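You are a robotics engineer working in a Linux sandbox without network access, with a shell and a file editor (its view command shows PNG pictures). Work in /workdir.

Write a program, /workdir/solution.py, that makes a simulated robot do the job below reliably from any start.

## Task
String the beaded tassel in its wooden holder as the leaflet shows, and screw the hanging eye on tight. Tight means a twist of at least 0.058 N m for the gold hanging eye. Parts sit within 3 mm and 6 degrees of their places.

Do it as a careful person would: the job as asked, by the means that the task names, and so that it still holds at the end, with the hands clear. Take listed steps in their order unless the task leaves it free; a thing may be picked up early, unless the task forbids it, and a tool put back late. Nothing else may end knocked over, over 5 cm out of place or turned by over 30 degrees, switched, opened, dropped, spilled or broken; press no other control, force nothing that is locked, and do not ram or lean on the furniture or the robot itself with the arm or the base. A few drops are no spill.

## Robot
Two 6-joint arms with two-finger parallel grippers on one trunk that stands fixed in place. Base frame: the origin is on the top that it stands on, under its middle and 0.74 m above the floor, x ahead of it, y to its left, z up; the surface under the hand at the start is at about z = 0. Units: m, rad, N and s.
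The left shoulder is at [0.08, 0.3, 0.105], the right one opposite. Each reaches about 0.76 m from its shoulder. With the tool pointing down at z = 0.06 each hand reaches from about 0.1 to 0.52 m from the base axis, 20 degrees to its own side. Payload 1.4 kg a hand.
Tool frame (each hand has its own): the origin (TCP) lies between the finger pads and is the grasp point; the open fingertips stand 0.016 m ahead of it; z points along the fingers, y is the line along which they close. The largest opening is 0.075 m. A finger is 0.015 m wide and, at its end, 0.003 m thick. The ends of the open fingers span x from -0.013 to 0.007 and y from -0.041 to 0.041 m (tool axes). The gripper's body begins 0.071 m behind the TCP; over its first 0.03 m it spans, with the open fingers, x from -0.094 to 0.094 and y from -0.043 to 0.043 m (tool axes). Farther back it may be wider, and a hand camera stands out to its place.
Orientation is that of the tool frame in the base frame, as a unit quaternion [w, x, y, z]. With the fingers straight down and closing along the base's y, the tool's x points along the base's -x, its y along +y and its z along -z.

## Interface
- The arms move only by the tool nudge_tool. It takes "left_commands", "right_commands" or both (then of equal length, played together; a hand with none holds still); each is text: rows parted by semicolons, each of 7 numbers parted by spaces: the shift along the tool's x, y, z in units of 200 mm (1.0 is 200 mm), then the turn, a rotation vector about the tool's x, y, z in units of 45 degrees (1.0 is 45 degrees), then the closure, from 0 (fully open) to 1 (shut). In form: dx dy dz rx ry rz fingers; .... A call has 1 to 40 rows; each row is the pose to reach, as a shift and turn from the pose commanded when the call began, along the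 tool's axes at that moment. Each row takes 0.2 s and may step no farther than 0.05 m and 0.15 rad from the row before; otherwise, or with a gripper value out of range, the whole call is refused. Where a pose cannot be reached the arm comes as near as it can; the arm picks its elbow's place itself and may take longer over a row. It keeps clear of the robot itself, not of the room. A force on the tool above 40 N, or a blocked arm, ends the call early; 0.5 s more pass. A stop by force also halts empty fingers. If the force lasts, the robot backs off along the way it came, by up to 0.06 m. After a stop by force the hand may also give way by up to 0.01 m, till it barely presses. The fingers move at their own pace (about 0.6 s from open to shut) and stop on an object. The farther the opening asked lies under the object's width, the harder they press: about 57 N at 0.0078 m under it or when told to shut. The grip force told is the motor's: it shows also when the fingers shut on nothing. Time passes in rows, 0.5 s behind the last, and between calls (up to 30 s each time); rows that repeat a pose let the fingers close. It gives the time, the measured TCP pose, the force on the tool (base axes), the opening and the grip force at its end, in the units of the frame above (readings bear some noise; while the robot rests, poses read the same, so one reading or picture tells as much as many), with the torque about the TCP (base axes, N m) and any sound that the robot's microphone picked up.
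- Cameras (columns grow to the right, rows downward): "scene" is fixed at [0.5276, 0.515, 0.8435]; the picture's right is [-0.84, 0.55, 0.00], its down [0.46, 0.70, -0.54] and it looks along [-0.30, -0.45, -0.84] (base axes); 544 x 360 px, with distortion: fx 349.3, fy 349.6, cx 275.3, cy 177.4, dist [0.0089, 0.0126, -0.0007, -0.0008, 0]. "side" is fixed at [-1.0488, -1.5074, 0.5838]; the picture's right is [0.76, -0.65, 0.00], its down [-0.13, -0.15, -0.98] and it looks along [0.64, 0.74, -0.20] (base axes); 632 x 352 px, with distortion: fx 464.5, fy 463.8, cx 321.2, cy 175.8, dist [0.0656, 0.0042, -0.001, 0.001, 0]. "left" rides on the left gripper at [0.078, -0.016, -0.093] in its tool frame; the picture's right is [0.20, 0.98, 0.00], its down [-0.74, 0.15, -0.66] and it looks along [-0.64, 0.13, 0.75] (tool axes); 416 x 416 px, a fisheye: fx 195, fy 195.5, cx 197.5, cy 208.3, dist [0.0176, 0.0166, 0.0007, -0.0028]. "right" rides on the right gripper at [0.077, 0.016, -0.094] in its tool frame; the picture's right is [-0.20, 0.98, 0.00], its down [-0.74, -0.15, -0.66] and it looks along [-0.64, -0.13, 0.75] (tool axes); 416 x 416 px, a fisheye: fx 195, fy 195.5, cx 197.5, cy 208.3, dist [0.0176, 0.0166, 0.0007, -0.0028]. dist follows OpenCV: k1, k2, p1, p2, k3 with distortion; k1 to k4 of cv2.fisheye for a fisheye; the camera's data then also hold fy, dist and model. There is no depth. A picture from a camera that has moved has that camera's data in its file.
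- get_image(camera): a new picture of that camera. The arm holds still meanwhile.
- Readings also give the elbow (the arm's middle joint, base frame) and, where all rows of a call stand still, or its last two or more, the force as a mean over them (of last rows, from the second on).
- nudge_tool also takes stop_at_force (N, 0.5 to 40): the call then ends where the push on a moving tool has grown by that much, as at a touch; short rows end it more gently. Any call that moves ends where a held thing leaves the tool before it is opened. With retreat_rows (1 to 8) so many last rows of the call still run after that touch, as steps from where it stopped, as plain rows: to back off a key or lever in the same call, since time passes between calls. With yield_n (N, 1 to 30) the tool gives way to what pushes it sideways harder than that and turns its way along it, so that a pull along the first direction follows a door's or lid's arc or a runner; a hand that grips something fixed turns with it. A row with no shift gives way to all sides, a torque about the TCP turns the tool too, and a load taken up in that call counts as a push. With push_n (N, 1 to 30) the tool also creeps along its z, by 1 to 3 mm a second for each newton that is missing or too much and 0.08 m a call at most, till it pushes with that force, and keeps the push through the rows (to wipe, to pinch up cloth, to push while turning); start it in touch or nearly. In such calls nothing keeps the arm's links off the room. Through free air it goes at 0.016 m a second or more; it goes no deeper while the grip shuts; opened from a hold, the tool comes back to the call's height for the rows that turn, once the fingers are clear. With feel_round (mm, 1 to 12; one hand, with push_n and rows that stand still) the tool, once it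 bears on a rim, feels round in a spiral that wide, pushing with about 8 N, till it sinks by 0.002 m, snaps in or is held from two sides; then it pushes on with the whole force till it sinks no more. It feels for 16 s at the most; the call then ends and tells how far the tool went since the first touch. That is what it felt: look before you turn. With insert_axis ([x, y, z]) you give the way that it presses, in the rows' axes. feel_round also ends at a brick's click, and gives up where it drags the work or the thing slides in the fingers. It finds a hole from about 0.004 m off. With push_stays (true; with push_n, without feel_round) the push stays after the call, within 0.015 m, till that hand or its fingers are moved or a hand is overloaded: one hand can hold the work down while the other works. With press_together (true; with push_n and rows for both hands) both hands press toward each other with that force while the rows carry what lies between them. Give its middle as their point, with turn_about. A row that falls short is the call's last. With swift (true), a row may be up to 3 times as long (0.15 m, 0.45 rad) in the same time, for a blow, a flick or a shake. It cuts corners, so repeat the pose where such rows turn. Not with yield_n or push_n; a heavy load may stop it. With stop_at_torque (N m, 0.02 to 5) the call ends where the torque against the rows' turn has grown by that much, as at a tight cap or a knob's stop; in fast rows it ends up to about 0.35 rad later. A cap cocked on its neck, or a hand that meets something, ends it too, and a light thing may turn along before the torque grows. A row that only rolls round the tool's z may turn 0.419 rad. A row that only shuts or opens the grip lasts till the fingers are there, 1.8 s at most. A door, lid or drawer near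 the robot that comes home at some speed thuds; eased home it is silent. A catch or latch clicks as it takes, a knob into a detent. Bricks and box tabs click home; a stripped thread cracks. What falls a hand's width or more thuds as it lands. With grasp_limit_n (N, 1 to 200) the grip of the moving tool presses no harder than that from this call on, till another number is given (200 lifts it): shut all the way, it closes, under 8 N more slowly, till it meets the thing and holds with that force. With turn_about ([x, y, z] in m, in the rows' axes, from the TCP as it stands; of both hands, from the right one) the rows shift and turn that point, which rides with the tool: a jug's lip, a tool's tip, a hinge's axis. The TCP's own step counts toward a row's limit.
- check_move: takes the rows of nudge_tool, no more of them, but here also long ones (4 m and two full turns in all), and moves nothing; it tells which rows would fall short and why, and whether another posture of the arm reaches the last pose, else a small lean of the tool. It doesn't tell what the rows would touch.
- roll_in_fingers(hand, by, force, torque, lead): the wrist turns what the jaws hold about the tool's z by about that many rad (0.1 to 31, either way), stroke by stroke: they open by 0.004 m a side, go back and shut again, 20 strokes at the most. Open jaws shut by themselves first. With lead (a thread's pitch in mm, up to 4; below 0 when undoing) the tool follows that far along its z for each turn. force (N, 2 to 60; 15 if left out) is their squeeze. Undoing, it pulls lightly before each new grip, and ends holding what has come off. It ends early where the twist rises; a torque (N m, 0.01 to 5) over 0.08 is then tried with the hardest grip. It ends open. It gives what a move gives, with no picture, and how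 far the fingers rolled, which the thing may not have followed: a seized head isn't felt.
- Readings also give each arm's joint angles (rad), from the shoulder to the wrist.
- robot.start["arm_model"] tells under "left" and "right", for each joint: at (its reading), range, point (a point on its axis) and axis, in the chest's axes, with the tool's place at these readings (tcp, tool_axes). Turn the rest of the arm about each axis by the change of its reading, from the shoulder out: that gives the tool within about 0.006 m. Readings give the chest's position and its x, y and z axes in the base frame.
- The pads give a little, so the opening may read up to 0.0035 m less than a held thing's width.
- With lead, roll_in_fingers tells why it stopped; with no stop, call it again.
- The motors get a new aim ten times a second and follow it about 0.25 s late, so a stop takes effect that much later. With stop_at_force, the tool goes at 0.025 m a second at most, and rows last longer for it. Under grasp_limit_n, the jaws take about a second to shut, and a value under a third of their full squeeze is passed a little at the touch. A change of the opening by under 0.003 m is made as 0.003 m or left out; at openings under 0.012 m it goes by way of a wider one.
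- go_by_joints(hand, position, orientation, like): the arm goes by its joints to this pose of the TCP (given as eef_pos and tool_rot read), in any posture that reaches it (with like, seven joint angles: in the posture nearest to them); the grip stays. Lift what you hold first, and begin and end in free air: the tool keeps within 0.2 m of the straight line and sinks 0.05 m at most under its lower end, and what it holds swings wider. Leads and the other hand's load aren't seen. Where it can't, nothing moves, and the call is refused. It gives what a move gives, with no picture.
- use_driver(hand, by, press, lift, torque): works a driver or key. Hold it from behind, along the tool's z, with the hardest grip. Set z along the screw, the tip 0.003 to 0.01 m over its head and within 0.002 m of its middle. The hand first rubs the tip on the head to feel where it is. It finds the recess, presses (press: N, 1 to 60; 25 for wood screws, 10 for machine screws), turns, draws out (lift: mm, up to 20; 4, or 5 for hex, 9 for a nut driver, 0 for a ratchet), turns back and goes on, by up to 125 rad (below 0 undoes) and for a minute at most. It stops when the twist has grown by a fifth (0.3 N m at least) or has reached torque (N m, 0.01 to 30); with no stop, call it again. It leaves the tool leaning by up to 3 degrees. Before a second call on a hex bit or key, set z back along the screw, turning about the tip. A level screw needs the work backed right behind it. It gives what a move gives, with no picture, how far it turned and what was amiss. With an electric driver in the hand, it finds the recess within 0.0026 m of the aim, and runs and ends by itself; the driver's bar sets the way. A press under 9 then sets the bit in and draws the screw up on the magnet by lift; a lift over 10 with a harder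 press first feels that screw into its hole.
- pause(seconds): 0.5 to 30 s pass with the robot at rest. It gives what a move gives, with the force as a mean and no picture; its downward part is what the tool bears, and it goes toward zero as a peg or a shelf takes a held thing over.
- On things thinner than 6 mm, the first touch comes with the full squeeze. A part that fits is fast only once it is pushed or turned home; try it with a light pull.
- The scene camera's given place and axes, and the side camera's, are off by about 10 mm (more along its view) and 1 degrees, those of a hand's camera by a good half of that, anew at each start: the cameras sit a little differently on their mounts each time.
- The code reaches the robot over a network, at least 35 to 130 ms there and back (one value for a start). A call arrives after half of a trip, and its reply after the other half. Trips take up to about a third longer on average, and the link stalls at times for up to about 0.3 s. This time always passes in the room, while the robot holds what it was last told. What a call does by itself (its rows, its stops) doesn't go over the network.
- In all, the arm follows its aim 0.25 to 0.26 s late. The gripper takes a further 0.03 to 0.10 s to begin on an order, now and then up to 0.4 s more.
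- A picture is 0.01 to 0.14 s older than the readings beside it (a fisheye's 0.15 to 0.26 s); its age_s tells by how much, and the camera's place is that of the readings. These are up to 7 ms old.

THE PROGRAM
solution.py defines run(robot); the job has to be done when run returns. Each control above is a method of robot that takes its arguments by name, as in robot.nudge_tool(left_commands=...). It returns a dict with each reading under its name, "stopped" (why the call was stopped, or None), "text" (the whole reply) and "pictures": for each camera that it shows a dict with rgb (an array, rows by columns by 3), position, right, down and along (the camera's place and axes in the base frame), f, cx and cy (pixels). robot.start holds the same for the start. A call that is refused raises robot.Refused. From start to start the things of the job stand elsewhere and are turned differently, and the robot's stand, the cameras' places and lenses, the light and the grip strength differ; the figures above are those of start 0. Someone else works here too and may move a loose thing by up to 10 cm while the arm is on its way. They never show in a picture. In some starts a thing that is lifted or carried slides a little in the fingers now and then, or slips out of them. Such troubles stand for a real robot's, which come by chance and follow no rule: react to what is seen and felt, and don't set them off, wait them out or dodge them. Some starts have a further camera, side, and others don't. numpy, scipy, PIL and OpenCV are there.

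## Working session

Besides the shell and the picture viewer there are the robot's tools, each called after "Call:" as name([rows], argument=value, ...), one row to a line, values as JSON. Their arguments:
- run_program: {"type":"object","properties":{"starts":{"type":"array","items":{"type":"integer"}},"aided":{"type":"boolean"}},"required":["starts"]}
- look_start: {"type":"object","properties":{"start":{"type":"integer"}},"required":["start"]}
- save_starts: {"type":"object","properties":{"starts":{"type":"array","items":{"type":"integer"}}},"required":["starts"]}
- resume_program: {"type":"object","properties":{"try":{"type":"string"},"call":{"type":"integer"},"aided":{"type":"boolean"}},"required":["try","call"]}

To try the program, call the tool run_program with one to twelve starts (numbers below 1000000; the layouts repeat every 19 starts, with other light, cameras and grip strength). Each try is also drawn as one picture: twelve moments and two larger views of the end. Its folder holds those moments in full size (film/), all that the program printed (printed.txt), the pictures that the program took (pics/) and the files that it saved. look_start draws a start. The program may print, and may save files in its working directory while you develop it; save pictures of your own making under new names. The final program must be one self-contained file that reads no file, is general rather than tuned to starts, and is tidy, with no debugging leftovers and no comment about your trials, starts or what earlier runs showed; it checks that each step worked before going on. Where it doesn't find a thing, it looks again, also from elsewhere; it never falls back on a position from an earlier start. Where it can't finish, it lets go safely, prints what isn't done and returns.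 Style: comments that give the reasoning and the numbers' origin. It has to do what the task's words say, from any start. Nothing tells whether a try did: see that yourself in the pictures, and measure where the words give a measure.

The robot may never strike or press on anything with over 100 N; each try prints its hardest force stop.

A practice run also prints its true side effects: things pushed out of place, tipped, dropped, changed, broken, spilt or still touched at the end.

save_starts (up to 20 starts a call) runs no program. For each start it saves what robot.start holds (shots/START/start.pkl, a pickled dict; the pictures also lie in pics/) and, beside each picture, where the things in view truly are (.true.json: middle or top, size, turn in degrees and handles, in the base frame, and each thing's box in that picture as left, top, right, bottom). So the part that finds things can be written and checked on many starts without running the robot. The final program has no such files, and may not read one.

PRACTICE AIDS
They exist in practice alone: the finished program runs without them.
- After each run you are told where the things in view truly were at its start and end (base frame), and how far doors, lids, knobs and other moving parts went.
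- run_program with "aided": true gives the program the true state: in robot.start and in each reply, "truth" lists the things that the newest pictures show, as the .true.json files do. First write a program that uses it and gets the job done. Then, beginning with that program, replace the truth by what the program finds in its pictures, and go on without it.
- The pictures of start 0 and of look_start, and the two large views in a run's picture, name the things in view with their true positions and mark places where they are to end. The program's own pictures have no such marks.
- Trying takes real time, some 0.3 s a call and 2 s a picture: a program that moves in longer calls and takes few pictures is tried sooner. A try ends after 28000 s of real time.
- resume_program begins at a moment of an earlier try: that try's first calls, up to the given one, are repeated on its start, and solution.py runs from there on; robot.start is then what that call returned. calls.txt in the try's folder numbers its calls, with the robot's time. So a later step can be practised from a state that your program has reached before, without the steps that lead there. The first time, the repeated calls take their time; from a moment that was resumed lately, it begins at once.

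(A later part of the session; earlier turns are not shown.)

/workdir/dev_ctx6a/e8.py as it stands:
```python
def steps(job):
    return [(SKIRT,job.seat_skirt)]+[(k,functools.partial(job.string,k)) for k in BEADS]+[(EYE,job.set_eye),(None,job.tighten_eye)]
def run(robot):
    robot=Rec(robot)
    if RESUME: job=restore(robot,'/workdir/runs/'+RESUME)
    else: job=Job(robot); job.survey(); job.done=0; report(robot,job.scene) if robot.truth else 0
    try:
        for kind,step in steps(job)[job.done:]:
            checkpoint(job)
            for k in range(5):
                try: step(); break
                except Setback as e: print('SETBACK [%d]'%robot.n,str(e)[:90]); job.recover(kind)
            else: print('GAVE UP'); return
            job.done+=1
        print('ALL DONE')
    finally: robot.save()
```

```bash
cd /workdir/dev; sed -n 1,380p p7_job.py
```

```text
# ---------------------------------------------------------------- taking parts from the table

# Postures (degrees) that keep the whole hand above the skirt's rod. Between them, the two hand cameras see each
# place within reach twice, and every joint turns, which the calibration needs.
SURVEY = np.array([[-30, -15, 85, 80, 90, 50], [-10, -15, 85, 80, 105, -40], [20, -10, 85, 80, 105, -100],
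                   [40, -20, 90, 80, 90, 0], [50, -20, 90, 80, 75, 50], [20, -5, 80, 80, 75, 100]]) * DEG
PARK = np.array([-10, -20, 85, 75, 90, 0]) * DEG
HOVER = 45 * MM
HEADINGS = np.arange(-180, 180, 10) * DEG
ROD_GRIP = np.array([-2, 0, 8]) * MM  # the middle of the pads
GRIP = 20  # N: ample for parts of some tens of grams
FULL_GRIP = 200  # lifts the limit, so that the fingers press with their 57 N
EYE_RISE = 1.5 * MM  # of the grip above the rod's tip: the pads have the eye's barrel, and clear the bead under it
EYE_GRIP = Pose(np.array([0.5, 0, 9]) * MM, tool_axes(0.0, 65 * DEG).T)
HOLD_HEIGHT = 12 * MM  # above the skirt's origin: between the cup's rim and the bell cap
SKIRT_GRIP = Pose(np.array([-1, 0, 8]) * MM, tool_axes(math.pi, -60 * DEG).T)  # with the camera on top
# Tight is 0.058 N m, but the joints' friction alone can read as 0.1. So the eye counts as tight at one reading of
# FIRM, or after three strokes that read STIFF throughout.
FIRM, STIFF = 0.24, 0.13


@dataclass
class Load:
    kind: Kind
    pose: Pose  # in the tool's axes
    lying: bool  # how it was on the table
    width: float  # the gap that it leaves between the fingers
    shape: list


def grid(*axes):
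    return (values.ravel() for values in np.meshgrid(*axes))


def grasp_pose(kind, pose, heading, lean):
    """The tool's pose that has a part between the middles of the pads. The poses and headings may be arrays."""
    at, axes = pose.at, tool_axes(heading, lean)
    if kind is SKIRT:  # by its rod, clear of the head
        return Pose(at + 112 * MM * pose.axes[..., 2] - axes @ ROD_GRIP, axes)
    # The tips reach 7 mm under the part's middle, or nearly to the table. A pad's middle line runs 21 degrees
    # off the tool's z, from the middle of the tip.
    under = min(7 * MM, at[..., 2].min() - 0.7 * MM)
    corner = 5.4 * MM * abs(math.sin(lean))
    back = (under - corner) / math.cos(lean - 21 * DEG) * np.array([math.sin(21 * DEG), 0, math.cos(21 * DEG)])
    return Pose(at - axes @ (np.array([0.6, 0, 16]) * MM - back), axes)


def tool_poses(load, at, axes):
    """The tool's poses that bring the load to these places and axes."""
    axes = axes @ load.axes.T
    return Pose(at - axes @ load.at, axes)


def best_lean(lying):
    """A part that lies has to be turned up by 90 degrees, and the wrist turns best short of level."""
    return (-10 if lying else 20) * DEG


def opening(kind):
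    return 30 * MM if kind is SKIRT else 2 * kind.radius + 18 * MM


def run_ahead(free):
    """For each heading, for how many steps clockwise from it the way is free."""
    return np.cumprod([np.roll(free, k) for k in range(13)], axis=0).sum(0) - 1


def fuse(evidence):
    """The three vectors that agree best with the evidence. What disagrees with the rest counts less and less."""
    rates = np.array([np.kron(unknowns, np.eye(3)) for unknowns, _, _ in evidence])
    values = np.array([value for _, value, _ in evidence])
    weights, trust = np.linalg.inv([spread for _, _, spread in evidence]), np.ones(len(evidence))
    for _ in range(8):
        weighted = np.swapaxes(rates, 1, 2) @ weights * trust[:, None, None]
        solution = np.linalg.solve((weighted @ rates).sum(0), apply(weighted, values).sum(0))
        misses = values - rates @ solution
        trust = 1 / (1 + (misses * apply(weights, misses)).sum(1) / 6)
    return solution.reshape(3, 3)


class Stroke:
    """A hand's arc about the tassel's axis, clockwise from start to end. The arm's calibration changes by some mm
    along it, so the hand's own camera notes where the rod's tip seems to be at both ends and halfway."""

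    def __init__(self, hand, start, end, tip, stack):
        self.hand, self.start, self.end, self.stack = hand, start, end, stack
        self.marks, self.tops, self.guesses = np.linspace(start, end, 3), np.tile(tip, (3, 1)), np.tile(tip, (3, 1))

    def pose(self, yaw, rise):
        tip = np.power.outer(yaw, [2, 1, 0]) @ np.polyfit(self.marks, self.tops, 2)
        return tool_poses(EYE_GRIP, tip + rise * UP, about(UP, yaw))

    def turn(self, here, there, rise, free=True):
        yaws = np.linspace(here, there, int(abs(there - here) / (7 * DEG)) + 2)[1:]
        self.hand.drive(self.hand.solve(self.pose(yaws, rise)), free=free)

    def sight(self, mark):
        fit = self.hand.look().fit(self.stack, Pose(self.guesses[mark]), 5 * MM, 2 * DEG)
        say('   sight %d %.2f/%.2f' % (mark, fit.support, fit.seen), (fit.pose.at - self.tops[mark]) / MM, fit.pose.axes[:2, 2] / DEG) if fit.support < 0.7 or length(fit.pose.at - self.tops[mark]) > 2 * MM else 0  #D
        if fit.support > 0.5:
            self.tops[mark] = fit.pose.at

    def rehearse(self):
        """Come down round the eye, and go along the arc and back without touching anything."""
        self.sight(0)
        self.guesses = self.tops.copy()
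        self.hand.move(self.pose(self.start, EYE_RISE))
        for mark, yaw in enumerate(self.marks):
            if mark:
                self.tops[mark:] = self.guesses[mark:] = self.tops[mark - 1]
                self.turn(self.marks[mark - 1], yaw, EYE_RISE)
            self.sight(mark)
        self.guesses = self.tops.copy()
        self.turn(self.end, self.start, EYE_RISE)


class Job:
    def __init__(self, robot):
        self.robot = robot  #D
        self.hands = left, right = Hand(robot, "left"), Hand(robot, "right")
        left.other, right.other = right, left
        self.scene = Scene(self.hands)
        self.planner = Planner(self.scene)
        self.holder = self.skirt = None
        self.strung, self.eye_on, self.tight = [], False, False
        self.tried = []  # (place, hand, heading, lean) of the grasps tried so far

    def survey(self):
        for hand in self.hands:
            # Straight up first, as the skirt may stand close by. Higher up the wrist has to lean outward.
            start = hand.tool
            if start.at[2] < 0.2:
                hand.drive([hand.solve(Pose(start.at + rise * UP, about(-Y, 4 * (rise - 0.02)) @ start.axes))
                            for rise in np.arange(1, 8) * 0.02])
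            hand.sweep([PARK])
        for hand in self.hands:
            for posture in SURVEY:
                hand.sweep([posture])
                view = hand.look()
                self.scene.find_fingertips(view)
                self.scene.note(view, 40 * MM)
            hand.sweep([PARK])
        for gate in (25, 12):
            self.scene.calibrate(4)
            self.scene.regroup(gate * MM)
        self.scene.calibrate()
        self.scene.find_leaflet()
        self.holder = self.find(HOLDER)

    def watch(self, hand, expected=None):
        """Take a picture and learn from it. Returns the things that it shows."""
        things = self.scene.note(hand.look(), expected=expected)
        self.scene.calibrate()
        return things

    def make_way(self, hand):
        if length(hand.links - PARK) > 0.2:
            self.planner.travel(hand, [PARK])

    def find(self, kind):
        """A part of this kind. If the map has none, both cameras go over the table again, then lower and closer."""
        x, y = grid([0.2, 0.32, 0.44], np.arange(-0.4, 0.55, 0.15))
        lookouts = [(hand, [posture]) for hand in self.hands for posture in SURVEY]
        for spot in np.column_stack([x, y, np.full(len(x), 0.1)]):
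            hand = self.hands[int(spot[1] < 0)]
            axes = tool_axes(bearing(spot - hand.arm.base) + np.array([0, -40, 40]) * DEG, 25 * DEG)
            lookouts.append((hand, hand.solve(Pose(spot, axes))))
        for hand, postures in lookouts:
            if self.scene.standing(kind):
                return self.scene.standing(kind)[0]
            self.make_way(hand.other)
            hand.grip(OPEN)
            room = self.planner.clearance(hand, np.array(postures), OPEN, other=hand.other.links)
            if self.planner.travel(hand, postures, np.where(room > ROOM, -room, np.inf)) is not None:
                self.watch(hand)
        raise Setback(f"the {kind.name} is nowhere to be seen")

    @property
    def top(self):
        """The top of the last part on the rod, above the skirt's origin."""
        return SKIRT_TOP + sum(2 * kind.height for kind in self.strung)

    def goal(self, kind):
        """Where a part's origin is when it is about to go in or on, and where it is let go."""
        if kind is SKIRT:
            seated = np.array([*self.holder.pose.at[:2], SEAT + SKIRT.height])
            return seated + 60 * MM * UP, seated
        tip = self.skirt([0, 0, ROD_TIP])
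        if kind is EYE:
            return tip + 19 * MM * UP, tip
        return tip + (kind.height + 13 * MM) * UP, tip - min(30 * MM, ROD_TIP - self.top - kind.height) * UP

    def deliveries(self, hand, kind, load, gap):
        """The cost of each way to turn about the tassel's axis when bringing a load there, and the postures."""
        above, below = (hand.solve(tool_poses(load, at, about(UP, HEADINGS))) for at in self.goal(kind))
        room = np.minimum(*(self.planner.clearance(hand, links, gap, (self.planner, self.holder), floor=False)
                            for links in (above, below)))
        cost = abs(above[:, 4] - math.pi / 2) + 0.5 * abs(above[:, 5]) + 4 * np.maximum(0.15 - hand.slack(above), 0)
        return np.where(room > 10 * MM, cost, np.inf), above

    def reach(self, hand, poses, gap, without=()):
        """The cost of going straight down to each of these poses at the table."""
        low, high = hand.solve(poses), hand.solve(poses.shifted(HOVER * UP))
        room = np.minimum(*(self.planner.clearance(hand, links, gap, without, floor=False) for links in (low, high)))
        cost = (0.5 * abs(low[:, 4] - math.pi / 2) + 0.3 * abs(low[:, 5]) + 100 * np.maximum(15 * MM - room, 0)
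                + 4 * np.maximum(0.2 - np.minimum(hand.slack(low), hand.slack(high)), 0))
        return np.where(room > 4 * MM, cost, np.inf)

    def onward(self, hand, kind, lean, lying):
        """The cost of delivering a part that was taken with this lean; 10 if that cannot be done."""
        pose = Pose(kind.rise(lying) * UP, table_axes(0.0, lying))
        load = grasp_pose(kind, pose, 0.0, lean).inverse() @ pose
        return min(self.deliveries(hand, kind, load, opening(kind))[0].min(), 10)

    def grasps(self, thing):
        """Ways to take a part, the best first: (cost, hand, heading, lean). From 10 on, it cannot be delivered so.
        Where it is not known how the part rests, the best way is that which lets the camera look straight down."""
        found, kind, lying = [], thing.kind, thing.pose.lying
        along = lying and (thing.certain or kind not in BEADS)
        headings = bearing(thing.pose.axes[:, 2]) + np.array([0, math.pi]) if along else HEADINGS
        for hand, lean in itertools.product(self.hands, np.arange(-25, 46, 5) * DEG):
            cost = self.reach(hand, grasp_pose(kind, thing.pose, headings, lean), opening(kind), [thing])
            if np.isinf(cost).all():
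                continue
            if thing.certain or kind not in BEADS:
                onward = np.full(len(cost), self.onward(hand, kind, lean, lying))
                if lying and kind not in EITHER_WAY:
                    onward[1] = 10  # its top has to point away from the camera
                cost += onward + abs(lean - best_lean(lying))
            else:
                cost += 4 * abs(lean + 15 * DEG)
            found += [(cost[k], hand, headings[k], lean) for k in np.flatnonzero(np.isfinite(cost))]
        return sorted(found, key=lambda grasp: grasp[0])

    def deepest(self, hand, goal):
        """The posture commanded for a grasp at worst: it leads the hand by 8 mm or so, here toward the robot."""
        body = min((spot - goal.at for spot in (0 * UP, hand.arm.base, hand.other.arm.base)), key=length) * (1, 1, 0)
        return hand.solve(goal.shifted(8 * MM * unit(body)))

    def hover(self, thing):
        """Bring a hand above a part for the best grasp not yet tried. Returns the hand with its heading and lean."""
        tries = 0
        for cost, hand, heading, lean in self.grasps(thing):
            if tries == 8 or any(other is hand and length(place - thing.pose.at) < 15 * MM
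                                 and abs(wrap(there - heading)) + abs(leaned - lean) < 12 * DEG
                                 for place, other, there, leaned in self.tried):
                continue
            self.make_way(hand.other)
            low = grasp_pose(thing.kind, thing.pose, heading, lean)
            if hand.accepts(self.deepest(hand, low)):
                say(thing.kind.name, hand.name, 'cost %.2f heading %.0f lean %.0f' % (cost, heading / DEG, lean / DEG), thing.pose.at / MM, 'lying' * int(thing.pose.lying), '?' * int(not thing.certain))  #D
                hand.grip(opening(thing.kind))
                if self.planner.travel(hand, [hand.solve(low.shifted(HOVER * UP))]) is not None:
                    return hand, heading, lean
                tries += 1
            self.tried.append((thing.pose.at, hand, heading, lean))
        if tries < 8:
            self.tried = []  # all have had their turn
        thing.gone = thing.worth < 1  # a doubtful sighting in an awkward place is likely to be something else
        raise Setback(f"there is no way to the {thing.kind.name}")

    def pick(self, kind):
        """Take a part from the table, and return the hand that has it."""
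        for _ in range(8):
            thing = self.find(kind)
            hand, heading, lean = self.hover(thing)
            if thing not in self.watch(hand, thing):
                say('  not seen', thing.worth)  #D
                thing.gone = True  # someone has moved it
                continue
            seen = thing.sightings[-1].on_table()
            turned = seen.lying and seen.axes[:, 2] @ thing.pose.axes[:, 2] < 0.8 and kind not in EITHER_WAY
            if turned or not thing.certain:
                say('  examined', 'lying %.0f' % (bearing(seen.axes[:, 2]) / DEG) if seen.lying else 'upright', thing.sightings[-1].worth, tr(self.robot, kind, seen.at))  #D
                thing.pose, thing.certain = seen, True
                continue
            self.tried.append((thing.pose.at, hand, heading, lean))
            if seen.lying:
                heading += wrap(2 * (bearing(seen.axes[:, 2]) - heading)) / 2
            if kind in EITHER_WAY or not seen.lying:
                seen.axes = table_axes(heading, seen.lying)
            if self.take(hand, thing, seen, grasp_pose(kind, seen, heading, lean)):
                return hand
        raise Setback(f"the {kind.name} could not be taken")

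    def take(self, hand, thing, seen, goal):
        """Go down round a part, close the fingers and lift it. Returns whether they have it."""
        kind = thing.kind
        if (self.planner.clearance(hand, hand.solve(goal)[None], hand.gap, [thing], floor=False)[0] < 0
                or hand.objection(np.linspace(hand.links, self.deepest(hand, goal), 5))):
            say('  crowded')  #D
            return False
        hand.move(goal.shifted(7 * MM * UP))
        hand.home_in(0 * UP, goal, 1 * MM)  # on the table the fingertips would stick
        miss = hand.move(goal, 0.003, free=False)
        if length(miss) < 7 * MM:
            hand.grip(0, FULL_GRIP if kind is SKIRT else GRIP)  # the skirt would swing about a light pinch on its rod
        thing.gone = True
        width = 3 * MM if kind is SKIRT else 2 * kind.radius
        say('  seen-map', (seen.at - thing.pose.at) / MM, 'miss', miss / MM, hand.force, 'gap', hand.gap / MM)  #D
        if abs(hand.gap - width) > min(0.5 * width, 3.5 * MM):
            hand.grip(opening(kind))
            hand.shift(HOVER * UP)
            self.scene.tumbled(kind)
            self.watch(hand)
            return False
        held = hand.tool.inverse() @ seen
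        held.at[1] = 0  # the fingers push it to their middle
        hand.load = Load(kind, held, seen.lying, hand.gap, kind.shape)
        hand.shift((60 * MM if kind is SKIRT else HOVER) * UP)
        self.check_load(hand)
        return True

    def check_load(self, hand):
        """Look how the load lies in the fingers, and follow it if it has slid down or swung about the pads."""
        view, tool, load = hand.look(), hand.tool, hand.load
        was = tool @ load.pose
        if load.kind is EYE:  # its ring may face any way
            load.shape = max(([piece.spun(spin * DEG) for piece in EYE.shape] for spin in range(0, 180, 12)),
                             key=lambda shape: view.fit(shape, was, 3 * MM, 2 * DEG).support)
        fit = view.fit(load.shape, was, 3 * MM, 2 * DEG)
        say('   load [%d] %.2f/%.2f' % (view.n, fit.support, fit.seen), (fit.pose.at - was.at) / MM, 'gap %.1f' % ((hand.gap - load.width) / MM), tr(self.robot, load.kind, tool.at), 'expected', was.at / MM)  #D
        if load.kind is SKIRT and (fit.support < 0.7 or length(fit.pose.at - was.at) > 5 * MM):
            pads = Pose(tool(ROD_GRIP))
            poses = [pads @ Pose(np.zeros(3), about(tool.axes[:, 1], swing)) @ pads.inverse() @ was.shifted(-slide * was.axes[:, 2])
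                       for slide, swing in zip(*grid(np.arange(0, 48, 8) * MM, np.arange(-18, 19, 6) * DEG))]
            fit = max((view.fit(SKIRT.shape, guess, 3 * MM, 2 * DEG, (7, 4, 2)) for guess in poses),
                      key=lambda fit: fit.support)
            say('   slid %.2f/%.2f' % (fit.support, fit.seen), (fit.pose.at - was.at) / MM, fit.pose.axes[:2, 2] / DEG)  #D
            if fit.support > 0.6:
                load.pose = tool.inverse() @ fit.pose

    def put_down(self, hand):
        """Put the load down where, and turned so that, a hand can take it anew and deliver it."""
        kind, lying, gap = hand.load.kind, hand.load.lying, opening(hand.load.kind)
        x, y, heading = grid(np.arange(0.2, 0.41, 0.04), np.arange(-0.3, 0.35, 0.04), HEADINGS[::2])
        at, axes = np.column_stack([x, y, np.full(len(x), kind.rise(lying))]), table_axes(heading, lying)
        puts = tool_poses(hand.load.pose, at, axes)
        cost = self.reach(hand, puts, gap) + length(at - hand.tool.at)
        fine = np.isfinite(cost)
        if fine.any():
            places = Pose(at[fine], axes[fine])
            cost[fine] += np.min([self.reach(taker, grasp_pose(kind, places, heading[fine], lean), gap)
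                                  + self.onward(taker, kind, lean, lying) for taker in self.hands
                                  for lean in best_lean(lying) + np.array([0, 10]) * DEG], axis=0)
        self.make_way(hand.other)
        k = self.planner.travel(hand, hand.solve(puts.shifted(HOVER * UP)), cost)
        if k is None:
            raise Setback(f"there is no place to put the {kind.name} down")
        say('  relay', at[k], heading[k] / DEG, cost[k])  #D
        put = Pose(puts.at[k], puts.axes[k])
        hand.move(put.shifted(8 * MM * UP))
        hand.move(put.shifted(-1 * MM * UP), 0.003, free=False)
        hand.grip(gap)
        thing = Thing(kind, Pose(at[k], axes[k]))
        self.scene.things.append(thing)
        hand.move(put.shifted(HOVER * UP))
        self.watch(hand, thing)
        return thing

    def fetch(self, kind):
        """Bring a part above its place, by way of the table if it needs another hand or grip. Returns the hand."""
        for _ in range(4):
            hand = next((hand for hand in self.hands if hand.load), None) or self.pick(kind)
            cost, above = self.deliveries(hand, kind, hand.load.pose, hand.gap)
            self.make_way(hand.other)
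            if self.planner.travel(hand, above, cost) is not None:
                self.check_load(hand)
                return hand
            self.put_down(hand)
        raise Setback(f"no hand can bring the {kind.name} to the holder")

    # ------------------------------------------------------------ stringing

    def stack(self):
        """The strung parts and the rod above them, with the origin at the rod's tip."""
        pieces, height = [], SKIRT_TOP - ROD_TIP
        for kind in self.strung:
            pieces += [piece.raised(height + kind.height) for piece in kind.shape]
            height += 2 * kind.height
```

```bash
cd /workdir/dev; sed -n 381,729p p7_job.py
```

```text
        # The eye's barrel goes from 3 mm above the tip to 2 mm under it as it is screwed on.
        return pieces + [EYE.shape[0].raised(0.5 * MM) if self.eye_on else rod(self.top).raised(-ROD_TIP)]

    @property
    def tip(self):
        return self.skirt.shifted(ROD_TIP * UP)

    def observe(self, watcher, target):
        """Post a hand where its camera sees the target at right angles to the other's."""
        heading, lean, back = grid(HEADINGS, np.array([35, 45, 55]) * DEG, [0.09, 0.11, 0.14, 0.18])
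        axes = tool_axes(heading, lean)
        links = watcher.solve(Pose(target + back[:, None] * unit(axes @ watcher.mount.at) + 0.015 * UP, axes))
        room = self.planner.clearance(watcher, links, OPEN, other=watcher.other.links)
        across = abs(np.sin(heading - bearing(target - watcher.other.tool(watcher.other.mount.at))))
        cost = 10 * back - 2 * across + 0.3 * abs(links[:, 4] - math.pi / 2) + abs(lean - 45 * DEG)
        watcher.grip(OPEN)
        k = self.planner.travel(watcher, links, np.where(room > 25 * MM, cost, np.inf), tries=8)
        say('  watcher', k is not None and '%.0f %.0f %.2f across %.2f' % (heading[k] / DEG, lean[k] / DEG, back[k], across[k]))  #D

    def compare(self, hand, point, shape, guess, spot):
        """From both cameras: where a point of the load lies in the tool's axes, and where a spot on something else is.

        The unknowns are those two places and the offset between the two arms' calibrations. Each piece of evidence
        tells the sum of some of them, with a covariance.
        """
        # The load lies midway between the pads. Along them it is where it was taken, unless it has slid a little.
        doubt = hand.tool.axes @ np.diag([2 * MM, 0.7 * MM, 2.5 * MM]) ** 2 @ hand.tool.axes.T
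        evidence = [((1, 0, 0), (hand.tool @ hand.load.pose)(point), doubt),
                    ((0, 1, 0), guess(spot), np.eye(3) * (20 * MM) ** 2),
                    ((0, 0, 1), np.zeros(3), np.eye(3) * (5 * MM) ** 2)]

        def learn(unknowns, fit, part, origin=0):
            if fit.support > 0.5:
                # Along the line of sight only the apparent size tells, which blur and shade falsify by some per cent.
                sight = fit.pose(part) - view.camera.at
                spread = fit.spread_at(part) + np.outer(sight, sight) * 0.03 ** 2 + np.eye(3) * (0.25 * MM) ** 2
                evidence.append((unknowns, fit.pose(part) - origin, spread))
            return fit.support > 0.5

        for looker in (hand, hand.other):
            view, tool, foreign = looker.look(), hand.tool, int(looker is not hand)
            if foreign:
                own, (_, pieces) = view.blockers
                view.blockers = [own]
                fingers = view.fit(fingertips(hand.gap), tool, 3.5 * MM, 1 * DEG)
                if learn((0, 0, 1), fingers, 10 * MM * UP, tool(10 * MM * UP)):
                    tool = fingers.pose
                view.blockers.append((tool, pieces))
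                say('    fingers %.2f/%.2f' % (fingers.support, fingers.seen), (tool.at - hand.tool.at) / MM, end='')  #D
            load = view.fit(hand.load.shape, tool @ hand.load.pose, 3 * MM, 2 * DEG)
            view.blockers.append((load.pose, hand.load.shape))
            fixed = view.fit(shape, guess, 5 * MM, 1.5 * DEG)
            learn((1, 0, foreign), load, point)
            learn((0, 1, foreign), fixed, spot)
            say('    [%d] %s load %.2f/%.2f' % (view.n, looker.name[0], load.support, load.seen), tool.local(load.pose.at) / MM, 'fixed %.2f/%.2f' % (fixed.support, fixed.seen), fixed.pose(spot) / MM, 'd', (fixed.pose(spot) - load.pose(point)) / MM)  #D
        if not any(unknowns[1] for unknowns, _, _ in evidence[3:]):
            raise Setback(f"neither camera sees where the {hand.load.kind.name} goes")
        held, target, _ = fuse(evidence)
        say('   way', (target - held) / MM, 'slid', (hand.tool.local(held) - hand.load.pose(point)) / MM, tr(self.robot, hand.load.kind, hand.tool.at))  #D
        return hand.tool.local(held), target

    def insert(self, hand, shape, guess, spot, standoff, depth):
        """Centre the load's foot at the standoff above a spot, and lower it by the depth past it.
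        Returns where the spot is then from the foot."""
        foot, height, axes = -hand.load.kind.height * UP, None, hand.tool.axes
        for attempt in range(6):
            held, target = self.compare(hand, foot, shape, guess, spot)
            # Only the first pictures, from higher up, show the spot's height well.
            height = target[2] = target[2] if height is None else height
            goal = Pose(target + standoff * UP, axes)
            way = goal.at - hand.tool(held)
            if length(way[:2]) < 0.9 * MM and attempt:
                break
            if abs(way[2]) > 3 * MM or length(way[:2]) > 3 * MM:
                hand.move(goal.shifted(-axes @ held), 0.004)
            hand.home_in(held, goal)
        short = hand.shift((height - depth - hand.tool(held)[2]) * UP, 0.002, free=False)
        held, target = self.compare(hand, foot, shape, guess, spot)
        way = target - hand.tool(held)
        say('   inserted', short / MM, hand.force, way / MM)  #D
        return way

    def seat_skirt(self):
        hand = self.fetch(SKIRT)
        self.observe(hand.other, self.holder.pose.at + 0.04 * UP)
        with contextlib.suppress(Dropped):  # it may have dropped into its place
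            way = self.insert(hand, HOLDER.shape, self.holder.pose, (RIM - HOLDER.height) * UP, 13 * MM, 11 * MM)
            if way[2] < 5 * MM or length(way[:2]) > 6 * MM:
                raise Setback("the skirt caught on the holder's rim")
            hand.shift((way[2] - RIM + SEAT - 2 * MM) * UP, 0.004, free=False)
        hand.grip(opening(SKIRT))
        hand.back_off(0.05, 0.02)
        self.skirt = Pose(self.goal(SKIRT)[1])
        self.planner.add(SKIRT.balls, self.skirt)
        if not self.inspect():
            self.skirt, self.planner.built = None, np.zeros((0, 4))
            raise Setback("the skirt does not stand in the holder")
        del self.scene.kinds[SKIRT]

    def margin(self, hand):
        """By how much more of the newest part's outline shows than of the rod inside it; [] if there is no telling."""
        stack, view = self.stack(), hand.look()
        newest = stack[-2 if self.strung and not self.eye_on else -1]
        whole = view.fit(stack, self.tip, 5 * MM, 1.5 * DEG)
        part = view.fit([newest], whole.pose, 1.5 * MM, 0.5 * DEG, (4, 3, 2))
        bare = view.fit([hidden_rod(newest)], whole.pose, 0.7 * MM, 0.5 * DEG, (2, 2)).support if self.strung else 0
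        say('   inspect [%d] %s %s %.2f/%.2f last %.2f/%.2f bare %.2f' % (view.n, hand.name[0], (self.strung or [SKIRT])[-1].name.replace(' ', '_'), whole.support, whole.seen, part.support, part.seen, bare), (whole.pose.at - self.tip.at) / MM, whole.pose.axes[:2, 2] / DEG, tr(self.robot, (self.strung or [SKIRT])[-1], self.skirt.at))  #D
        clear = whole.support > 0.5 and part.seen > 0.3 and length(view.camera.at - self.tip.at) < 0.3
        return [part.support - bare] if clear else []

    def inspect(self):
        """Whether the newest part is in its place. If neither camera can tell from where it is, they move."""
        margins = self.margin(self.hands[0]) + self.margin(self.hands[1])
        for hand in self.hands:
            if not margins:
                self.observe(hand, self.tip.at)
                margins = self.margin(hand)
        return bool(margins) and np.mean(margins) > -0.1  # about 0.6 with the part and -0.6 without

    def string(self, kind):
        hand = self.fetch(kind)
        self.observe(hand.other, self.tip.at)
        with contextlib.suppress(Dropped):  # it may have dropped into its place
            way = self.insert(hand, self.stack(), self.tip, 0 * UP, 7 * MM, 11 * MM)
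            if way[2] < 6 * MM or length(way[:2]) > 4 * MM:
                raise Setback(f"the {kind.name} missed the rod")
            # Down as far as the gripper clears the rod's tip; the bead slides the rest of the way.
            hand.shift((way[2] - min(60 * MM, ROD_TIP - self.top - 2 * MM)) * UP, 0.004, free=False)
        hand.grip(opening(kind))
        hand.back_off(0.04, 0.03)
        self.planner.add(kind.balls, self.skirt.shifted((self.top + kind.height) * UP))
        self.strung.append(kind)
        if not self.inspect():
            self.strung.pop()
            raise Setback(f"the {kind.name} is not on the rod")
        if kind not in BEADS[len(self.strung):]:
            del self.scene.kinds[kind]

    # ------------------------------------------------------------ the hanging eye

    def set_eye(self):
        """Set the eye on the rod's end, and try with a light pull whether the thread has taken it."""
        hand = self.fetch(EYE)
        self.observe(hand.other, self.tip.at)
        missed = False
        with contextlib.suppress(Setback):  # in doubt it is let go here: a caught eye would drag the tassel along
            way = self.insert(hand, self.stack(), self.tip, 0 * UP, 8 * MM, 7 * MM)
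            low = hand.tool
            hand.shift(20 * MM * UP, 0.004, free=False)
            rise = hand.tool.at - low.at
            held, target = self.compare(hand, -EYE.height * UP, self.stack(), self.tip.shifted(rise / 2), 0 * UP)
            missed = (way - target + hand.tool(held))[2] > 6 * MM
            say('  pull', rise / MM, 'way', way / MM, 'then', (target - hand.tool(held)) / MM)  #D
            if not missed:
                hand.move(low.shifted(-1 * MM * UP), 0.004, free=False)
        if missed:
            raise Setback("the eye missed the rod's end")
        hand.grip(50 * MM)
        state(self.robot, hand, 'eye set')  #D
        hand.back_off(0.04, 0.02)
        self.planner.add(EYE.balls, self.tip.shifted(2 * MM * UP))
        self.check_eye()
        del self.scene.kinds[EYE]

    def check_eye(self):
        self.eye_on = True
        if not self.inspect():
            self.eye_on = False
            raise Setback("the eye is not on the rod")

    def plan_screwing(self):
        """Who holds the skirt from which side, so that the other hand has the longest stroke; the best first."""
        plans, own = [], (self.planner, self.holder)
        for holder in self.hands:
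            turner = holder.other
            holds = holder.solve(tool_poses(SKIRT_GRIP, self.skirt([0, 0, HOLD_HEIGHT]), about(UP, HEADINGS)))
            arc = turner.solve(tool_poses(EYE_GRIP, self.tip.at, about(UP, HEADINGS)))
            room = self.planner.clearance(holder, holds, 60 * MM, own)
            for k in np.flatnonzero((room > 0) & (holder.slack(holds) > 0.1)):
                clear = self.planner.clearance(turner, arc, 50 * MM, own, holds[k])
                steps = run_ahead((clear > 15 * MM) & (turner.slack(arc) > 0.12))
                start = HEADINGS[steps.argmax()]
                end = start - steps.max() * 10 * DEG
                apart = min(abs(wrap(np.array([start, end]) - HEADINGS[k])).min(), 80 * DEG)
                if steps.max() > 3:
                    cost = 0.5 * abs(holds[k, 4] - math.pi / 2) - 3 * (start - end) - apart
                    plans.append((cost, holder, HEADINGS[k], start, end))
        return sorted(plans, key=lambda plan: plan[0])

    def hold_skirt(self, hand, heading):
        """Close a hand on the skirt just above the cup. Returns whether it got there."""
        def grasp(holder):
            return tool_poses(SKIRT_GRIP, holder(0 * UP) + (self.skirt.at[2] + HOLD_HEIGHT - HOLDER.height) * UP, about(UP, heading))

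        self.make_way(hand.other)
        hand.grip(60 * MM)
        holder = self.holder.pose
        if self.planner.travel(hand, [hand.solve(grasp(holder).shifted(0.02 * UP - 0.045 * level(heading)))]) is None:
            return False
        for attempt in range(5):
            fit = hand.look().fit(HOLDER.shape, holder, 4 * MM, 1.5 * DEG)
            if fit.support > 0.5:
                holder = Pose(fit.pose([0, 0, 0.04]) - 0.04 * UP, holder.axes)
            way = grasp(holder).at - hand.tool.at
            say('   hold %.2f/%.2f' % (fit.support, fit.seen), way / MM, hand.force)  #D
            if length(way) > 4 * MM:
                hand.move(grasp(holder), 0.006)
            elif length(way[:2]) > 1 * MM:
                hand.home_in(0 * UP, grasp(holder), 0.6 * MM, 0.5)
            else:
                break
        if length(way) < 6 * MM:
            hand.grip(0, 40)
        say('   gap', hand.gap / MM)  #D
        if 23 * MM < hand.gap < 35 * MM:
            return True
        hand.grip(60 * MM)
        hand.back_off(0.045, 0.02)
        return False

    def twist(self, turner):
        """The torque about the tassel's axis that the two hands bear against each other: the mean of both readings."""
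        turning, holding = (hand.torque[2] + np.cross(hand.tool.at - self.skirt.at, hand.force)[2]
                            for hand in (turner, turner.other))
        return (turning - holding) / 2

    def tighten_eye(self):
        """One hand holds the skirt, which would spin in the cup, while the other screws the eye down."""
        for cost, holder, heading, start, end in self.plan_screwing()[:6]:
            say('  plan', holder.name, cost, heading / DEG, start / DEG, end / DEG)  #D
            if self.hold_skirt(holder, heading):
                break
        else:
            raise Setback("no hand can hold the skirt")
        hand = holder.other
        stroke = Stroke(hand, start, end, self.tip.at, self.stack())
        hand.grip(50 * MM)
        if self.planner.travel(hand, [hand.solve(stroke.pose(start, 45 * MM))]) is None:
            raise Setback("there is no way to the eye")
        stroke.rehearse()
        checkpoint(self)  #D
        tight = self.screw(hand, stroke)
        hand.grip(50 * MM)
        hand.shift(45 * MM * UP)
        holder.grip(60 * MM)
        holder.back_off(0.045, 0.02)
        self.check_eye()
        if not tight:
            raise Setback("the eye does not get tight")
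        self.tight = True

    def screw(self, hand, stroke):
        """Turn the eye stroke by stroke. Returns whether it is tight."""
        force, stiff = GRIP, 0
        for count in range(40):  # the thread has about 6.5 turns, some 22 strokes
            stroke.sight(0)
            hand.home_in(0 * UP, stroke.pose(stroke.start, EYE_RISE), 0.8 * MM, 0.7)
            hand.grip(0, force)
            if hand.gap < EYE.radius:
                return False
            twists = []
            marks = np.linspace(stroke.start, stroke.end, 2 if force == GRIP else 7)
            for here, there in zip(marks, marks[1:]):
                stroke.turn(here, there, EYE_RISE - 1.5 * MM, free=False)
                twists.append(self.twist(hand))
                if twists[-1] > FIRM:
                    break
            gap = hand.gap  #D
            hand.grip(36 * MM)
            state(self.robot, hand, 'stroke %d' % count, (np.round(twists, 2), 'open %.2f' % self.twist(hand), gap, (stroke.tops[0] * 1e3).round(1)))  #D
            stiff = stiff + 1 if np.median(twists[-3:]) > STIFF else 0
            if twists[-1] > FIRM or stiff == 3:
                return True
            if twists[-1] > 0.07:  # the light grip would slip from about 0.09 N m on
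                force = FULL_GRIP
            stroke.turn(there, stroke.start, EYE_RISE)
        return False

    # ------------------------------------------------------------ the whole job

    def steps(self):
        """What is left to do, in the leaflet's order: (words, the part to be fetched, the step)."""
        steps = [("finding the holder", None, self.survey)] * (self.holder is None)
        steps += [("standing the skirt in the holder", SKIRT, self.seat_skirt)] * (self.skirt is None)
        steps += [(f"stringing the {kind.name}", kind, functools.partial(self.string, kind))
                  for kind in BEADS[len(self.strung):]]
        steps += [("setting the eye on", EYE, self.set_eye)] * (not self.eye_on)
        return steps + [("tightening the eye", None, self.tighten_eye)] * (not self.tight)

    def assemble(self):
        setbacks = collections.Counter()
        while self.steps():
            _, kind, step = self.steps()[0]
            left = len(self.steps())
            checkpoint(self) if not setbacks[left] else 0  #D
            try:
                step()
            except Setback as setback:
                print(f"Setback: {setback}")
                say('   at [%d]' % self.robot.n)  #D
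                setbacks[left] += 1
                if setbacks[left] == 10:
                    return
                self.recover(self.steps()[0][1], setbacks[left] % 3 == 0)

    def recover(self, kind, afresh):
        """After a setback a load goes straight up, clear of the rod; `afresh` it is put down to be taken anew.
        Empty hands open, rise and look what has become of the part."""
        loaded = [hand for hand in self.hands if hand.load]
        if kind and (afresh or not loaded):
            self.scene.tumbled(kind)
        for hand in self.hands:
            with contextlib.suppress(Setback):
                if hand.load:
                    way = self.goal(kind)[0] - hand.tool(hand.load.pose.at)
                    hand.shift(max(25 * MM, way[2] * (length(way[:2]) < 30 * MM)) * UP, free=False)
                else:
                    hand.grip(OPEN)
                    if length(hand.links - PARK) > 0.2:
                        hand.shift(25 * MM * UP)
                        self.watch(hand)
        if loaded and loaded[0].load and afresh:
            with contextlib.suppress(Setback):
                self.put_down(loaded[0]).certain = False

    def withdraw(self):
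        """Put down what is held, and take both hands up and away."""
        for hand in self.hands:
            with contextlib.suppress(Setback):
                if hand.load:
                    self.put_down(hand)
        for hand in self.hands + self.hands[:1]:  # the first may have to wait for the second to be out of its way
            with contextlib.suppress(Setback):
                hand.grip(OPEN)
                self.make_way(hand)


def run(robot):
    robot = Rec(robot)  #D
    job = Job(robot)
    job = restore(robot, '/workdir/runs/' + RESUME) if RESUME else job  #D
    hook(job)  #D
    job.assemble()
    job.withdraw()
    robot.save()  #D
    if job.steps():
        print("Not done: " + "; ".join(words for words, _, _ in job.steps()))
    else:
        print("The tassel is strung and its eye is tight.")
```

```bash
cd /workdir/dev; cat dbg.py ex.py dv.py dev.sh e8.py e9.py lg.sh; ls ../runs/042_start25 | head -50; grep -n "" ../runs/042_start25/log.txt | sed -n 1,400p | grep -n -i "setback\|examined\|no way\|not seen\|heading" | head -60
```

```text
import pickle as _pk
np.set_printoptions(precision=2,suppress=True,linewidth=190)
class Rec:
    """Records pictures and replies of a development run."""
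    def __init__(s,robot): s.r=robot; s.start=robot.start; s.Refused=robot.Refused; s.log=[]; s.moves=[]; s.last=robot.start; s.truth=robot.start.get('truth'); s.n=0; s.tag=''
    def __getattr__(s,name):
        def call(**kw):
            r=getattr(s.r,name)(**kw); s.n+=1
            if r.get('truth'): s.truth=r['truth']+[t for t in s.truth or [] if t['name'] not in [u['name'] for u in r['truth']]]
            if name=='get_image' and kw['camera']=='scene': pass
            elif name=='get_image': s.log.append(dict(n=s.n,tag=s.tag,cam=kw['camera'],pic=r['pictures'][kw['camera']],truth=r.get('truth'),read={k:v for k,v in s.last.items() if k not in('pictures','truth','text')}))
            elif 'time' in r:
                s.last=r; s.moves.append(dict(n=s.n,name=name,**{k:v for k,v in r.items() if k not in('pictures','truth','text')}))
                if r.get('stopped'): print('   [%d] STOP'%s.n,r['stopped'][:200])
                for line in r['text'].split('\n'):
                    if 'sound' in line.lower() or 'hear' in line.lower(): print('   [%d]'%s.n,line[:200])
            return r
        return call
    def true(s,name,near=None):
        T=[t for t in s.truth if name in t['name']]
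        if near is not None: T.sort(key=lambda t:np.linalg.norm(np.array(t['centre'])-near))
        return T[0] if T else None
    def save(s,**kw): _pk.dump(dict(log=s.log,moves=s.moves,drives=DRIVES,start=s.start,**kw),open('log.pkl','wb'))
_look=Hand.look
def _logged_look(self):
    v=_look(self); e=self.robot.log[-1]; e.update(q=self.q,play=self.play,gap=self.gap,oq=self.other.q,oplay=self.other.play,ogap=self.other.gap,flaws=self.flaws,oflaws=self.other.flaws,mount=(self.mount.at,self.mount.axes)); v.n=self.robot.n; return v
Hand.look=_logged_look
def report(robot,scene):
    T=robot.start.get('truth') or []
    for th in scene.things:
        if th.gone: continue
        c=[t for t in T if t['name']==th.kind.name]; off=th.pose([0,0,0.0095]) if th.kind is EYE else th.pose.at
        say('  %-17s n=%d w=%.1f'%(th.kind.name,len(th.sightings),th.worth),th.pose.at[:2]*1e3,min(((off-t['centre'])[:2]*1e3 for t in c),key=length) if c else '')
def tr(robot,kind,near):
    t=robot.true(kind.name,near) if robot.truth else None
    return t and 'TRUE %s tilt %s yaw %s'%(t['centre'],t['tilt'],t['yaw'])
def say(*a,**k): print(*a,**k,file=_LOG); _LOG.flush()
_LOG=open('log.txt','w')
_print=print
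def print(*a,**k):
    _print(*a,**k)
    if 'file' not in k: _print(*a,**k,file=_LOG)
def _rebuild(name): return object.__new__(globals()[name])
class _P(_pk.Pickler):
    def persistent_id(s,o):
        if isinstance(o,Kind): return ('kind',o.name)
        if isinstance(o,Rec): return ('robot','')
        if isinstance(o,type) and globals().get(o.__name__) is o and o.__name__ in('Job','Hand','Scene','Planner','Thing','Sighting','Pose','View','Piece','Kinematics','Load','Stroke'): return ('class',o.__name__)
        if isinstance(o,np.ndarray) and o.ndim==3 and o.shape[0]>300: return ('none','')
def checkpoint(job):
    with open('state_%d.pkl'%(job.robot.n+job.robot.base),'wb') as f: _P(f).dump(job)
    say('CHECKPOINT',job.robot.n+job.robot.base,'t=%.0f'%job.robot.last['time'])
def restore(robot,path):
    class U(_pk.Unpickler):
        def persistent_load(s,p): return {'kind':lambda:next(k for k in KINDS if k.name==p[1]),'robot':lambda:robot,'class':lambda:globals()[p[1]],'none':lambda:None}[p[0]]()
    robot.base=int(path.split('_')[-1][:-4]); return U(open(path,'rb')).load()
Rec.base=0
_drive=Hand.drive; _send=Hand.send
def _logged_drive(self,path,closure=None,free=True):
    e=dict(n=self.robot.n,hand=self.name,q0=self.q,l0=self.links,path=np.array(path),extra=self.extra_lead.copy(),free=free,load=self.load and self.load.kind.name)
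    _drive(self,path,closure,free); e.update(q1=self.q,l1=self.links,aim=self.arm.inverse(self.aim.at,self.aim.axes),w=self.weight(self.q)); DRIVES.append(e)
Hand.drive=_logged_drive; DRIVES=[]
_objection=Hand.objection; _SEEN={}
def _logged_objection(self,path):
    import re
    t=_objection(self,path)
    if t:
        key=re.sub(r'[\d.,\- ]+','',t); _SEEN[key]=_SEEN.get(key,0)+1
        if _SEEN[key]<2: say('    [%d] OBJECTION'%self.robot.n,t.replace('\n',' | ')[:300])
    return t
Hand.objection=_logged_objection
def state(robot,hand,tag,extra=''):
    if not robot.truth: say(tag,extra); return
    robot.get_image(camera='scene'); e,s=robot.true('eye'),robot.true('skirt')
    say(tag,'eye',e['centre'],e['tilt'],'sk',s['centre'][2],s['yaw'],'rel',round(wrap((e['yaw']-s['yaw'])*DEG)/DEG),extra)
import glob,json,pickle,os,sys
for _f in sorted(glob.glob('/workdir/dev/p[0-9]_*.py')): exec(compile(open(_f).read(),_f,'exec'))
from cam import sheet,crop,plot
from PIL import Image
from scipy.optimize import least_squares
np.set_printoptions(precision=2,suppress=True,linewidth=190)
def pic(path):
    path=path[:-4] if path.endswith('.png') else path
    d=json.load(open(path+'.json')); d['rgb']=np.array(Image.open(path+'.png').convert('RGB')); return d
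def show(v,items,centre=None,half=40,scale=5,gain=130):
    """items: list of (shape,pose) or arrays of points"""
    im=(np.clip(v.image*gain/255,0,1)**0.8*255).astype(np.uint8)
    if centre is None: centre=v.project(items[0][1].at)
    elif len(centre)==3: centre=v.project(np.array(centre))
    out=crop(im,centre[0],centre[1],half,scale); cols=[(0,255,255),(255,0,255),(0,255,0),(255,128,0)]
    for k,it in enumerate(items):
        if isinstance(it,tuple):
            sh=[Piece(p.points,p.tint or 'black',p.cut) for p in it[0]]
            P=it[1](v.outline(sh,it[1])[0])
        else: P=np.atleast_2d(it)
        if not len(P): continue
        vis=v.visible(P)
        for u,ok in zip((v.project(P)-centre+half)*scale-0.5,vis):
            if abs(u).max()<5000: cv2.circle(out,tuple(np.round(u*4).astype(int)),4 if ok else 0,cols[k%4] if ok else (255,255,0),-1,cv2.LINE_AA,2)
    return out
def load_run(run):
    d=pickle.load(open(sorted(glob.glob(f'/workdir/runs/{run}*/log.pkl'),key=len)[0],'rb')); return d
import types,time
def replay(run,nominal=True):
    """hands and views of a logged run"""
    d=load_run(run); rb=types.SimpleNamespace(start=d['start']); H={h:Hand(rb,h) for h in('left','right')}; H['left'].other,H['right'].other=H['right'],H['left']; views=[]
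    for e in d['log']:
        h=H[e['cam']]; o=h.other; h.q,h.play,h.gap,o.q,o.play,o.gap=(e[k] for k in('q','play','gap','oq','oplay','ogap')); h.mount=Pose(*e['mount'])
        if not nominal: h.flaws,o.flaws=e['flaws'],e['oflaws']
        rb.get_image=lambda camera:{'pictures':{camera:e['pic']}}; v=h.look(); v.e=e; v.n=e['n']; v.tool=h.tool; views.append(v)
    return d,list(H.values()),views
def report(T,scene):
    for th in scene.things:
        if th.gone: continue
        c=[t for t in T if t['name']==th.kind.name]; off=th.pose([0,0,0.009]) if th.kind is EYE else th.pose.at
        e=min(((off-t['centre'])[:2]*1e3 for t in c),key=length) if c else th.pose.at[:2]*1e3
        print('  %s n%d w%.1f %s'%(th.kind.name.split()[-1 if 'bead' not in th.kind.name else 0],len(th.sightings),th.worth,np.round(e,1)),end=';')
    print()
def load_state(path):
    path=glob.glob('/workdir/runs/'+path.replace('/','*/state_')+'.pkl')[0]
    class U(pickle.Unpickler):
        def persistent_load(s,p): return {'kind':lambda:next(k for k in KINDS if k.name==p[1]),'robot':lambda:None,'class':lambda:globals()[p[1]],'none':lambda:None}[p[0]]()
    return U(open(path,'rb')).load()
say=print
#!/bin/bash
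# dev build; optional arg: state file (TRY/state_N.pkl)
cd /workdir/dev; echo "RESUME='$1'" > /tmp/res.py; ./mk.sh p[1-7]_*.py dbg.py ex.py /tmp/res.py ${2:-e8.py}
def hook(job): pass
def run(robot):
    import re
    robot=Rec(robot); job=restore(robot,'/workdir/runs/'+RESUME); th=[t for t in job.scene.things if t.kind is GREEN and length(t.pose.at[:2]-(0.14,0.243))<0.03][0]; print(th.pose.at,th.worth); texts={}
    for h in job.hands:
        print(h.name,h.links)
        for lean in np.arange(-35,46,10)*DEG:
            P=grasp_pose(GREEN,th.pose.at,HEADINGS,lean); c=job.reach(h,P,opening(GREEN),[th]); L=h.solve(P); s=''
            for k in range(36):
                if not h.slack(L[k])>0.02: s+=' '; continue
                r=robot.check_move(**h.rows([Pose(*h.arm.forward(L[k]-h.bend(L[k],h.flaws)))])); t=r['text']
                texts.setdefault(re.sub(r'[\d.,\-\[\]]+','',t),t)
                ch='o' if h.name+' hand would fall short' not in r else 'x' if 'no clear posture' in t else 'p'
                s+=ch.upper() if np.isfinite(c[k]) else ch
            print('%4.0f |%s|'%(lean/DEG,s))
    for t in texts.values(): print(t[:400])
#!/bin/bash
# lg.sh RUN from to : log lines between call numbers
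python3 - "$@" <<'PY'
import sys,re,glob
n=0;lo,hi=int(sys.argv[2]),int(sys.argv[3]); full=len(sys.argv)>4
for l in open(glob.glob('/workdir/runs/'+sys.argv[1]+'/log.txt')[0]):
    m=re.search(r'\[(\d+)\]|CHECKPOINT (\d+)',l)
    if m: n=int(m.group(1) or m.group(2))
    if lo<=n<=hi and (full or not l.startswith('    ')): print(re.sub(' +',' ',l.rstrip()).replace('[ ','[').replace(' ]',']')[:210])
PY
calls.txt
film
film.png
log.pkl
log.txt
pics
printed.txt
solution.py
state_0.pkl
state_133.pkl
state_177.pkl
state_267.pkl
state_30.pkl
state_337.pkl
state_76.pkl
3:3:red tassel skirt left cost 0.13 heading -40 lean 25 [371.93  -4.07  40.  ]  
5:5:red tassel skirt left cost 0.24 heading -60 lean 25 [371.93  -4.07  40.  ]  
27:27:gold bell cap left cost 0.21 heading -70 lean 25 [90.18 70.45  8.  ]  
54:54:red cord mould left cost 0.13 heading -60 lean 25 [ 329.27 -118.11   12.  ]  
75:75:gold spacer ring left cost 0.28 heading -30 lean 30 [246.79 181.89   4.5 ]  
80:80:Setback: the gold spacer ring slipped out of the left hand
82:82:gold spacer ring left cost 0.11 heading 20 lean 25 [429.76 444.32   4.5 ]  
86:86:Setback: the gold spacer ring slipped out of the left hand
88:88:gold spacer ring left cost 0.63 heading 120 lean -15 [437.6  381.02  11.65] lying ?
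89:89:  examined upright 0.8426979217039069 TRUE [0.446, 0.379, 0.005] tilt 0 yaw 173.0
90:90:gold spacer ring left cost 0.19 heading 10 lean 25 [444.07 382.82   4.5 ]  
108:108:green bead right cost 0.64 heading 60 lean 45 [401.44 130.24  10.5 ]  
138:138:gold spacer ring left cost 2.21 heading -160 lean -10 [266.3  152.29  11.65] lying ?
139:139:  examined lying 60 0.698522585431945 TRUE [0.27, 0.151, 0.011] tilt 90 yaw 150.0
140:140:Setback: there is no way to the gold spacer ring
142:142:gold spacer ring left cost 5.02 heading 0 lean 40 [271.32 157.01  11.65] lying ?
143:143:  not seen 0.4767040269738622
144:144:gold spacer ring left cost 5.02 heading -20 lean 40 [271.26 154.64  11.65] lying ?
145:145:  not seen 0.24121225533867693
146:146:gold spacer ring left cost 4.94 heading -20 lean 40 [270.52 154.25  11.65] lying ?
147:147:  not seen 0.2784331014213067
148:148:gold spacer ring left cost 4.94 heading -20 lean 40 [270.02 155.13  11.65] lying ?
149:149:  not seen 0.25264388782523856
150:150:Setback: there is no way to the gold spacer ring
152:152:gold spacer ring left cost 4.95 heading -20 lean 40 [270.59 155.07  11.65] lying ?
153:153:  not seen 0.31089231586466665
154:154:Setback: there is no way to the gold spacer ring
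156:156:gold spacer ring left cost 4.93 heading -20 lean 40 [269.96 155.23  11.65] lying ?
157:157:  not seen 0.2937362383492311
158:158:Setback: there is no way to the gold spacer ring
160:160:gold spacer ring left cost 4.92 heading -20 lean 40 [270.3  154.68  11.65] lying ?
161:161:  not seen 0.3064167858770653
162:162:gold spacer ring left cost 4.92 heading -20 lean 40 [270.21 154.67  11.65] lying ?
163:163:  not seen 0.2893020438517858
164:164:gold spacer ring left cost 4.92 heading -20 lean 40 [270.29 154.57  11.65] lying ?
165:165:  not seen 0.2921230443661588
166:166:Setback: there is no way to the gold spacer ring
168:168:gold spacer ring left cost 4.91 heading -20 lean 40 [270.08 154.68  11.65] lying ?
169:169:  not seen 0.33726861007157927
170:170:gold spacer ring left cost 4.92 heading -20 lean 40 [269.85 155.09  11.65] lying ?
171:171:  not seen 0.22738140700658444
172:172:gold spacer ring left cost 4.93 heading -20 lean 40 [269.99 155.22  11.65] lying ?
173:173:  not seen 0.26609578496585506
174:174:gold spacer ring left cost 4.95 heading -20 lean 40 [270.49 155.22  11.65] lying ?
175:175:  not seen 0.278938819705381
176:176:Setback: there is no way to the gold spacer ring
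178:178:gold spacer ring left cost 4.85 heading -20 lean 40 [269.04 155.22  11.65] lying ?
179:179:  not seen 0.24612262427391302
180:180:gold spacer ring left cost 4.90 heading -20 lean 40 [269.86 155.53  11.65] lying ?
181:181:  not seen 0.2696923170711486
182:182:Setback: there is no way to the gold spacer ring
184:184:gold spacer ring left cost 4.90 heading -20 lean 40 [270.01 155.18  11.65] lying ?
185:185:  not seen 0.28353793534101385
186:186:gold spacer ring left cost 4.97 heading -20 lean 40 [271.15 155.3   11.65] lying ?
187:187:  not seen 0.2174957395047889
188:188:Setback: there is no way to the gold spacer ring
190:190:gold spacer ring left cost 4.93 heading -20 lean 40 [270.29 155.59  11.65] lying ?
191:191:  not seen 0.30132997545508916
192:192:gold spacer ring left cost 4.95 heading -20 lean 40 [270.56 155.57  11.65] lying ?
193:193:  not seen 0.28397912437016226
```

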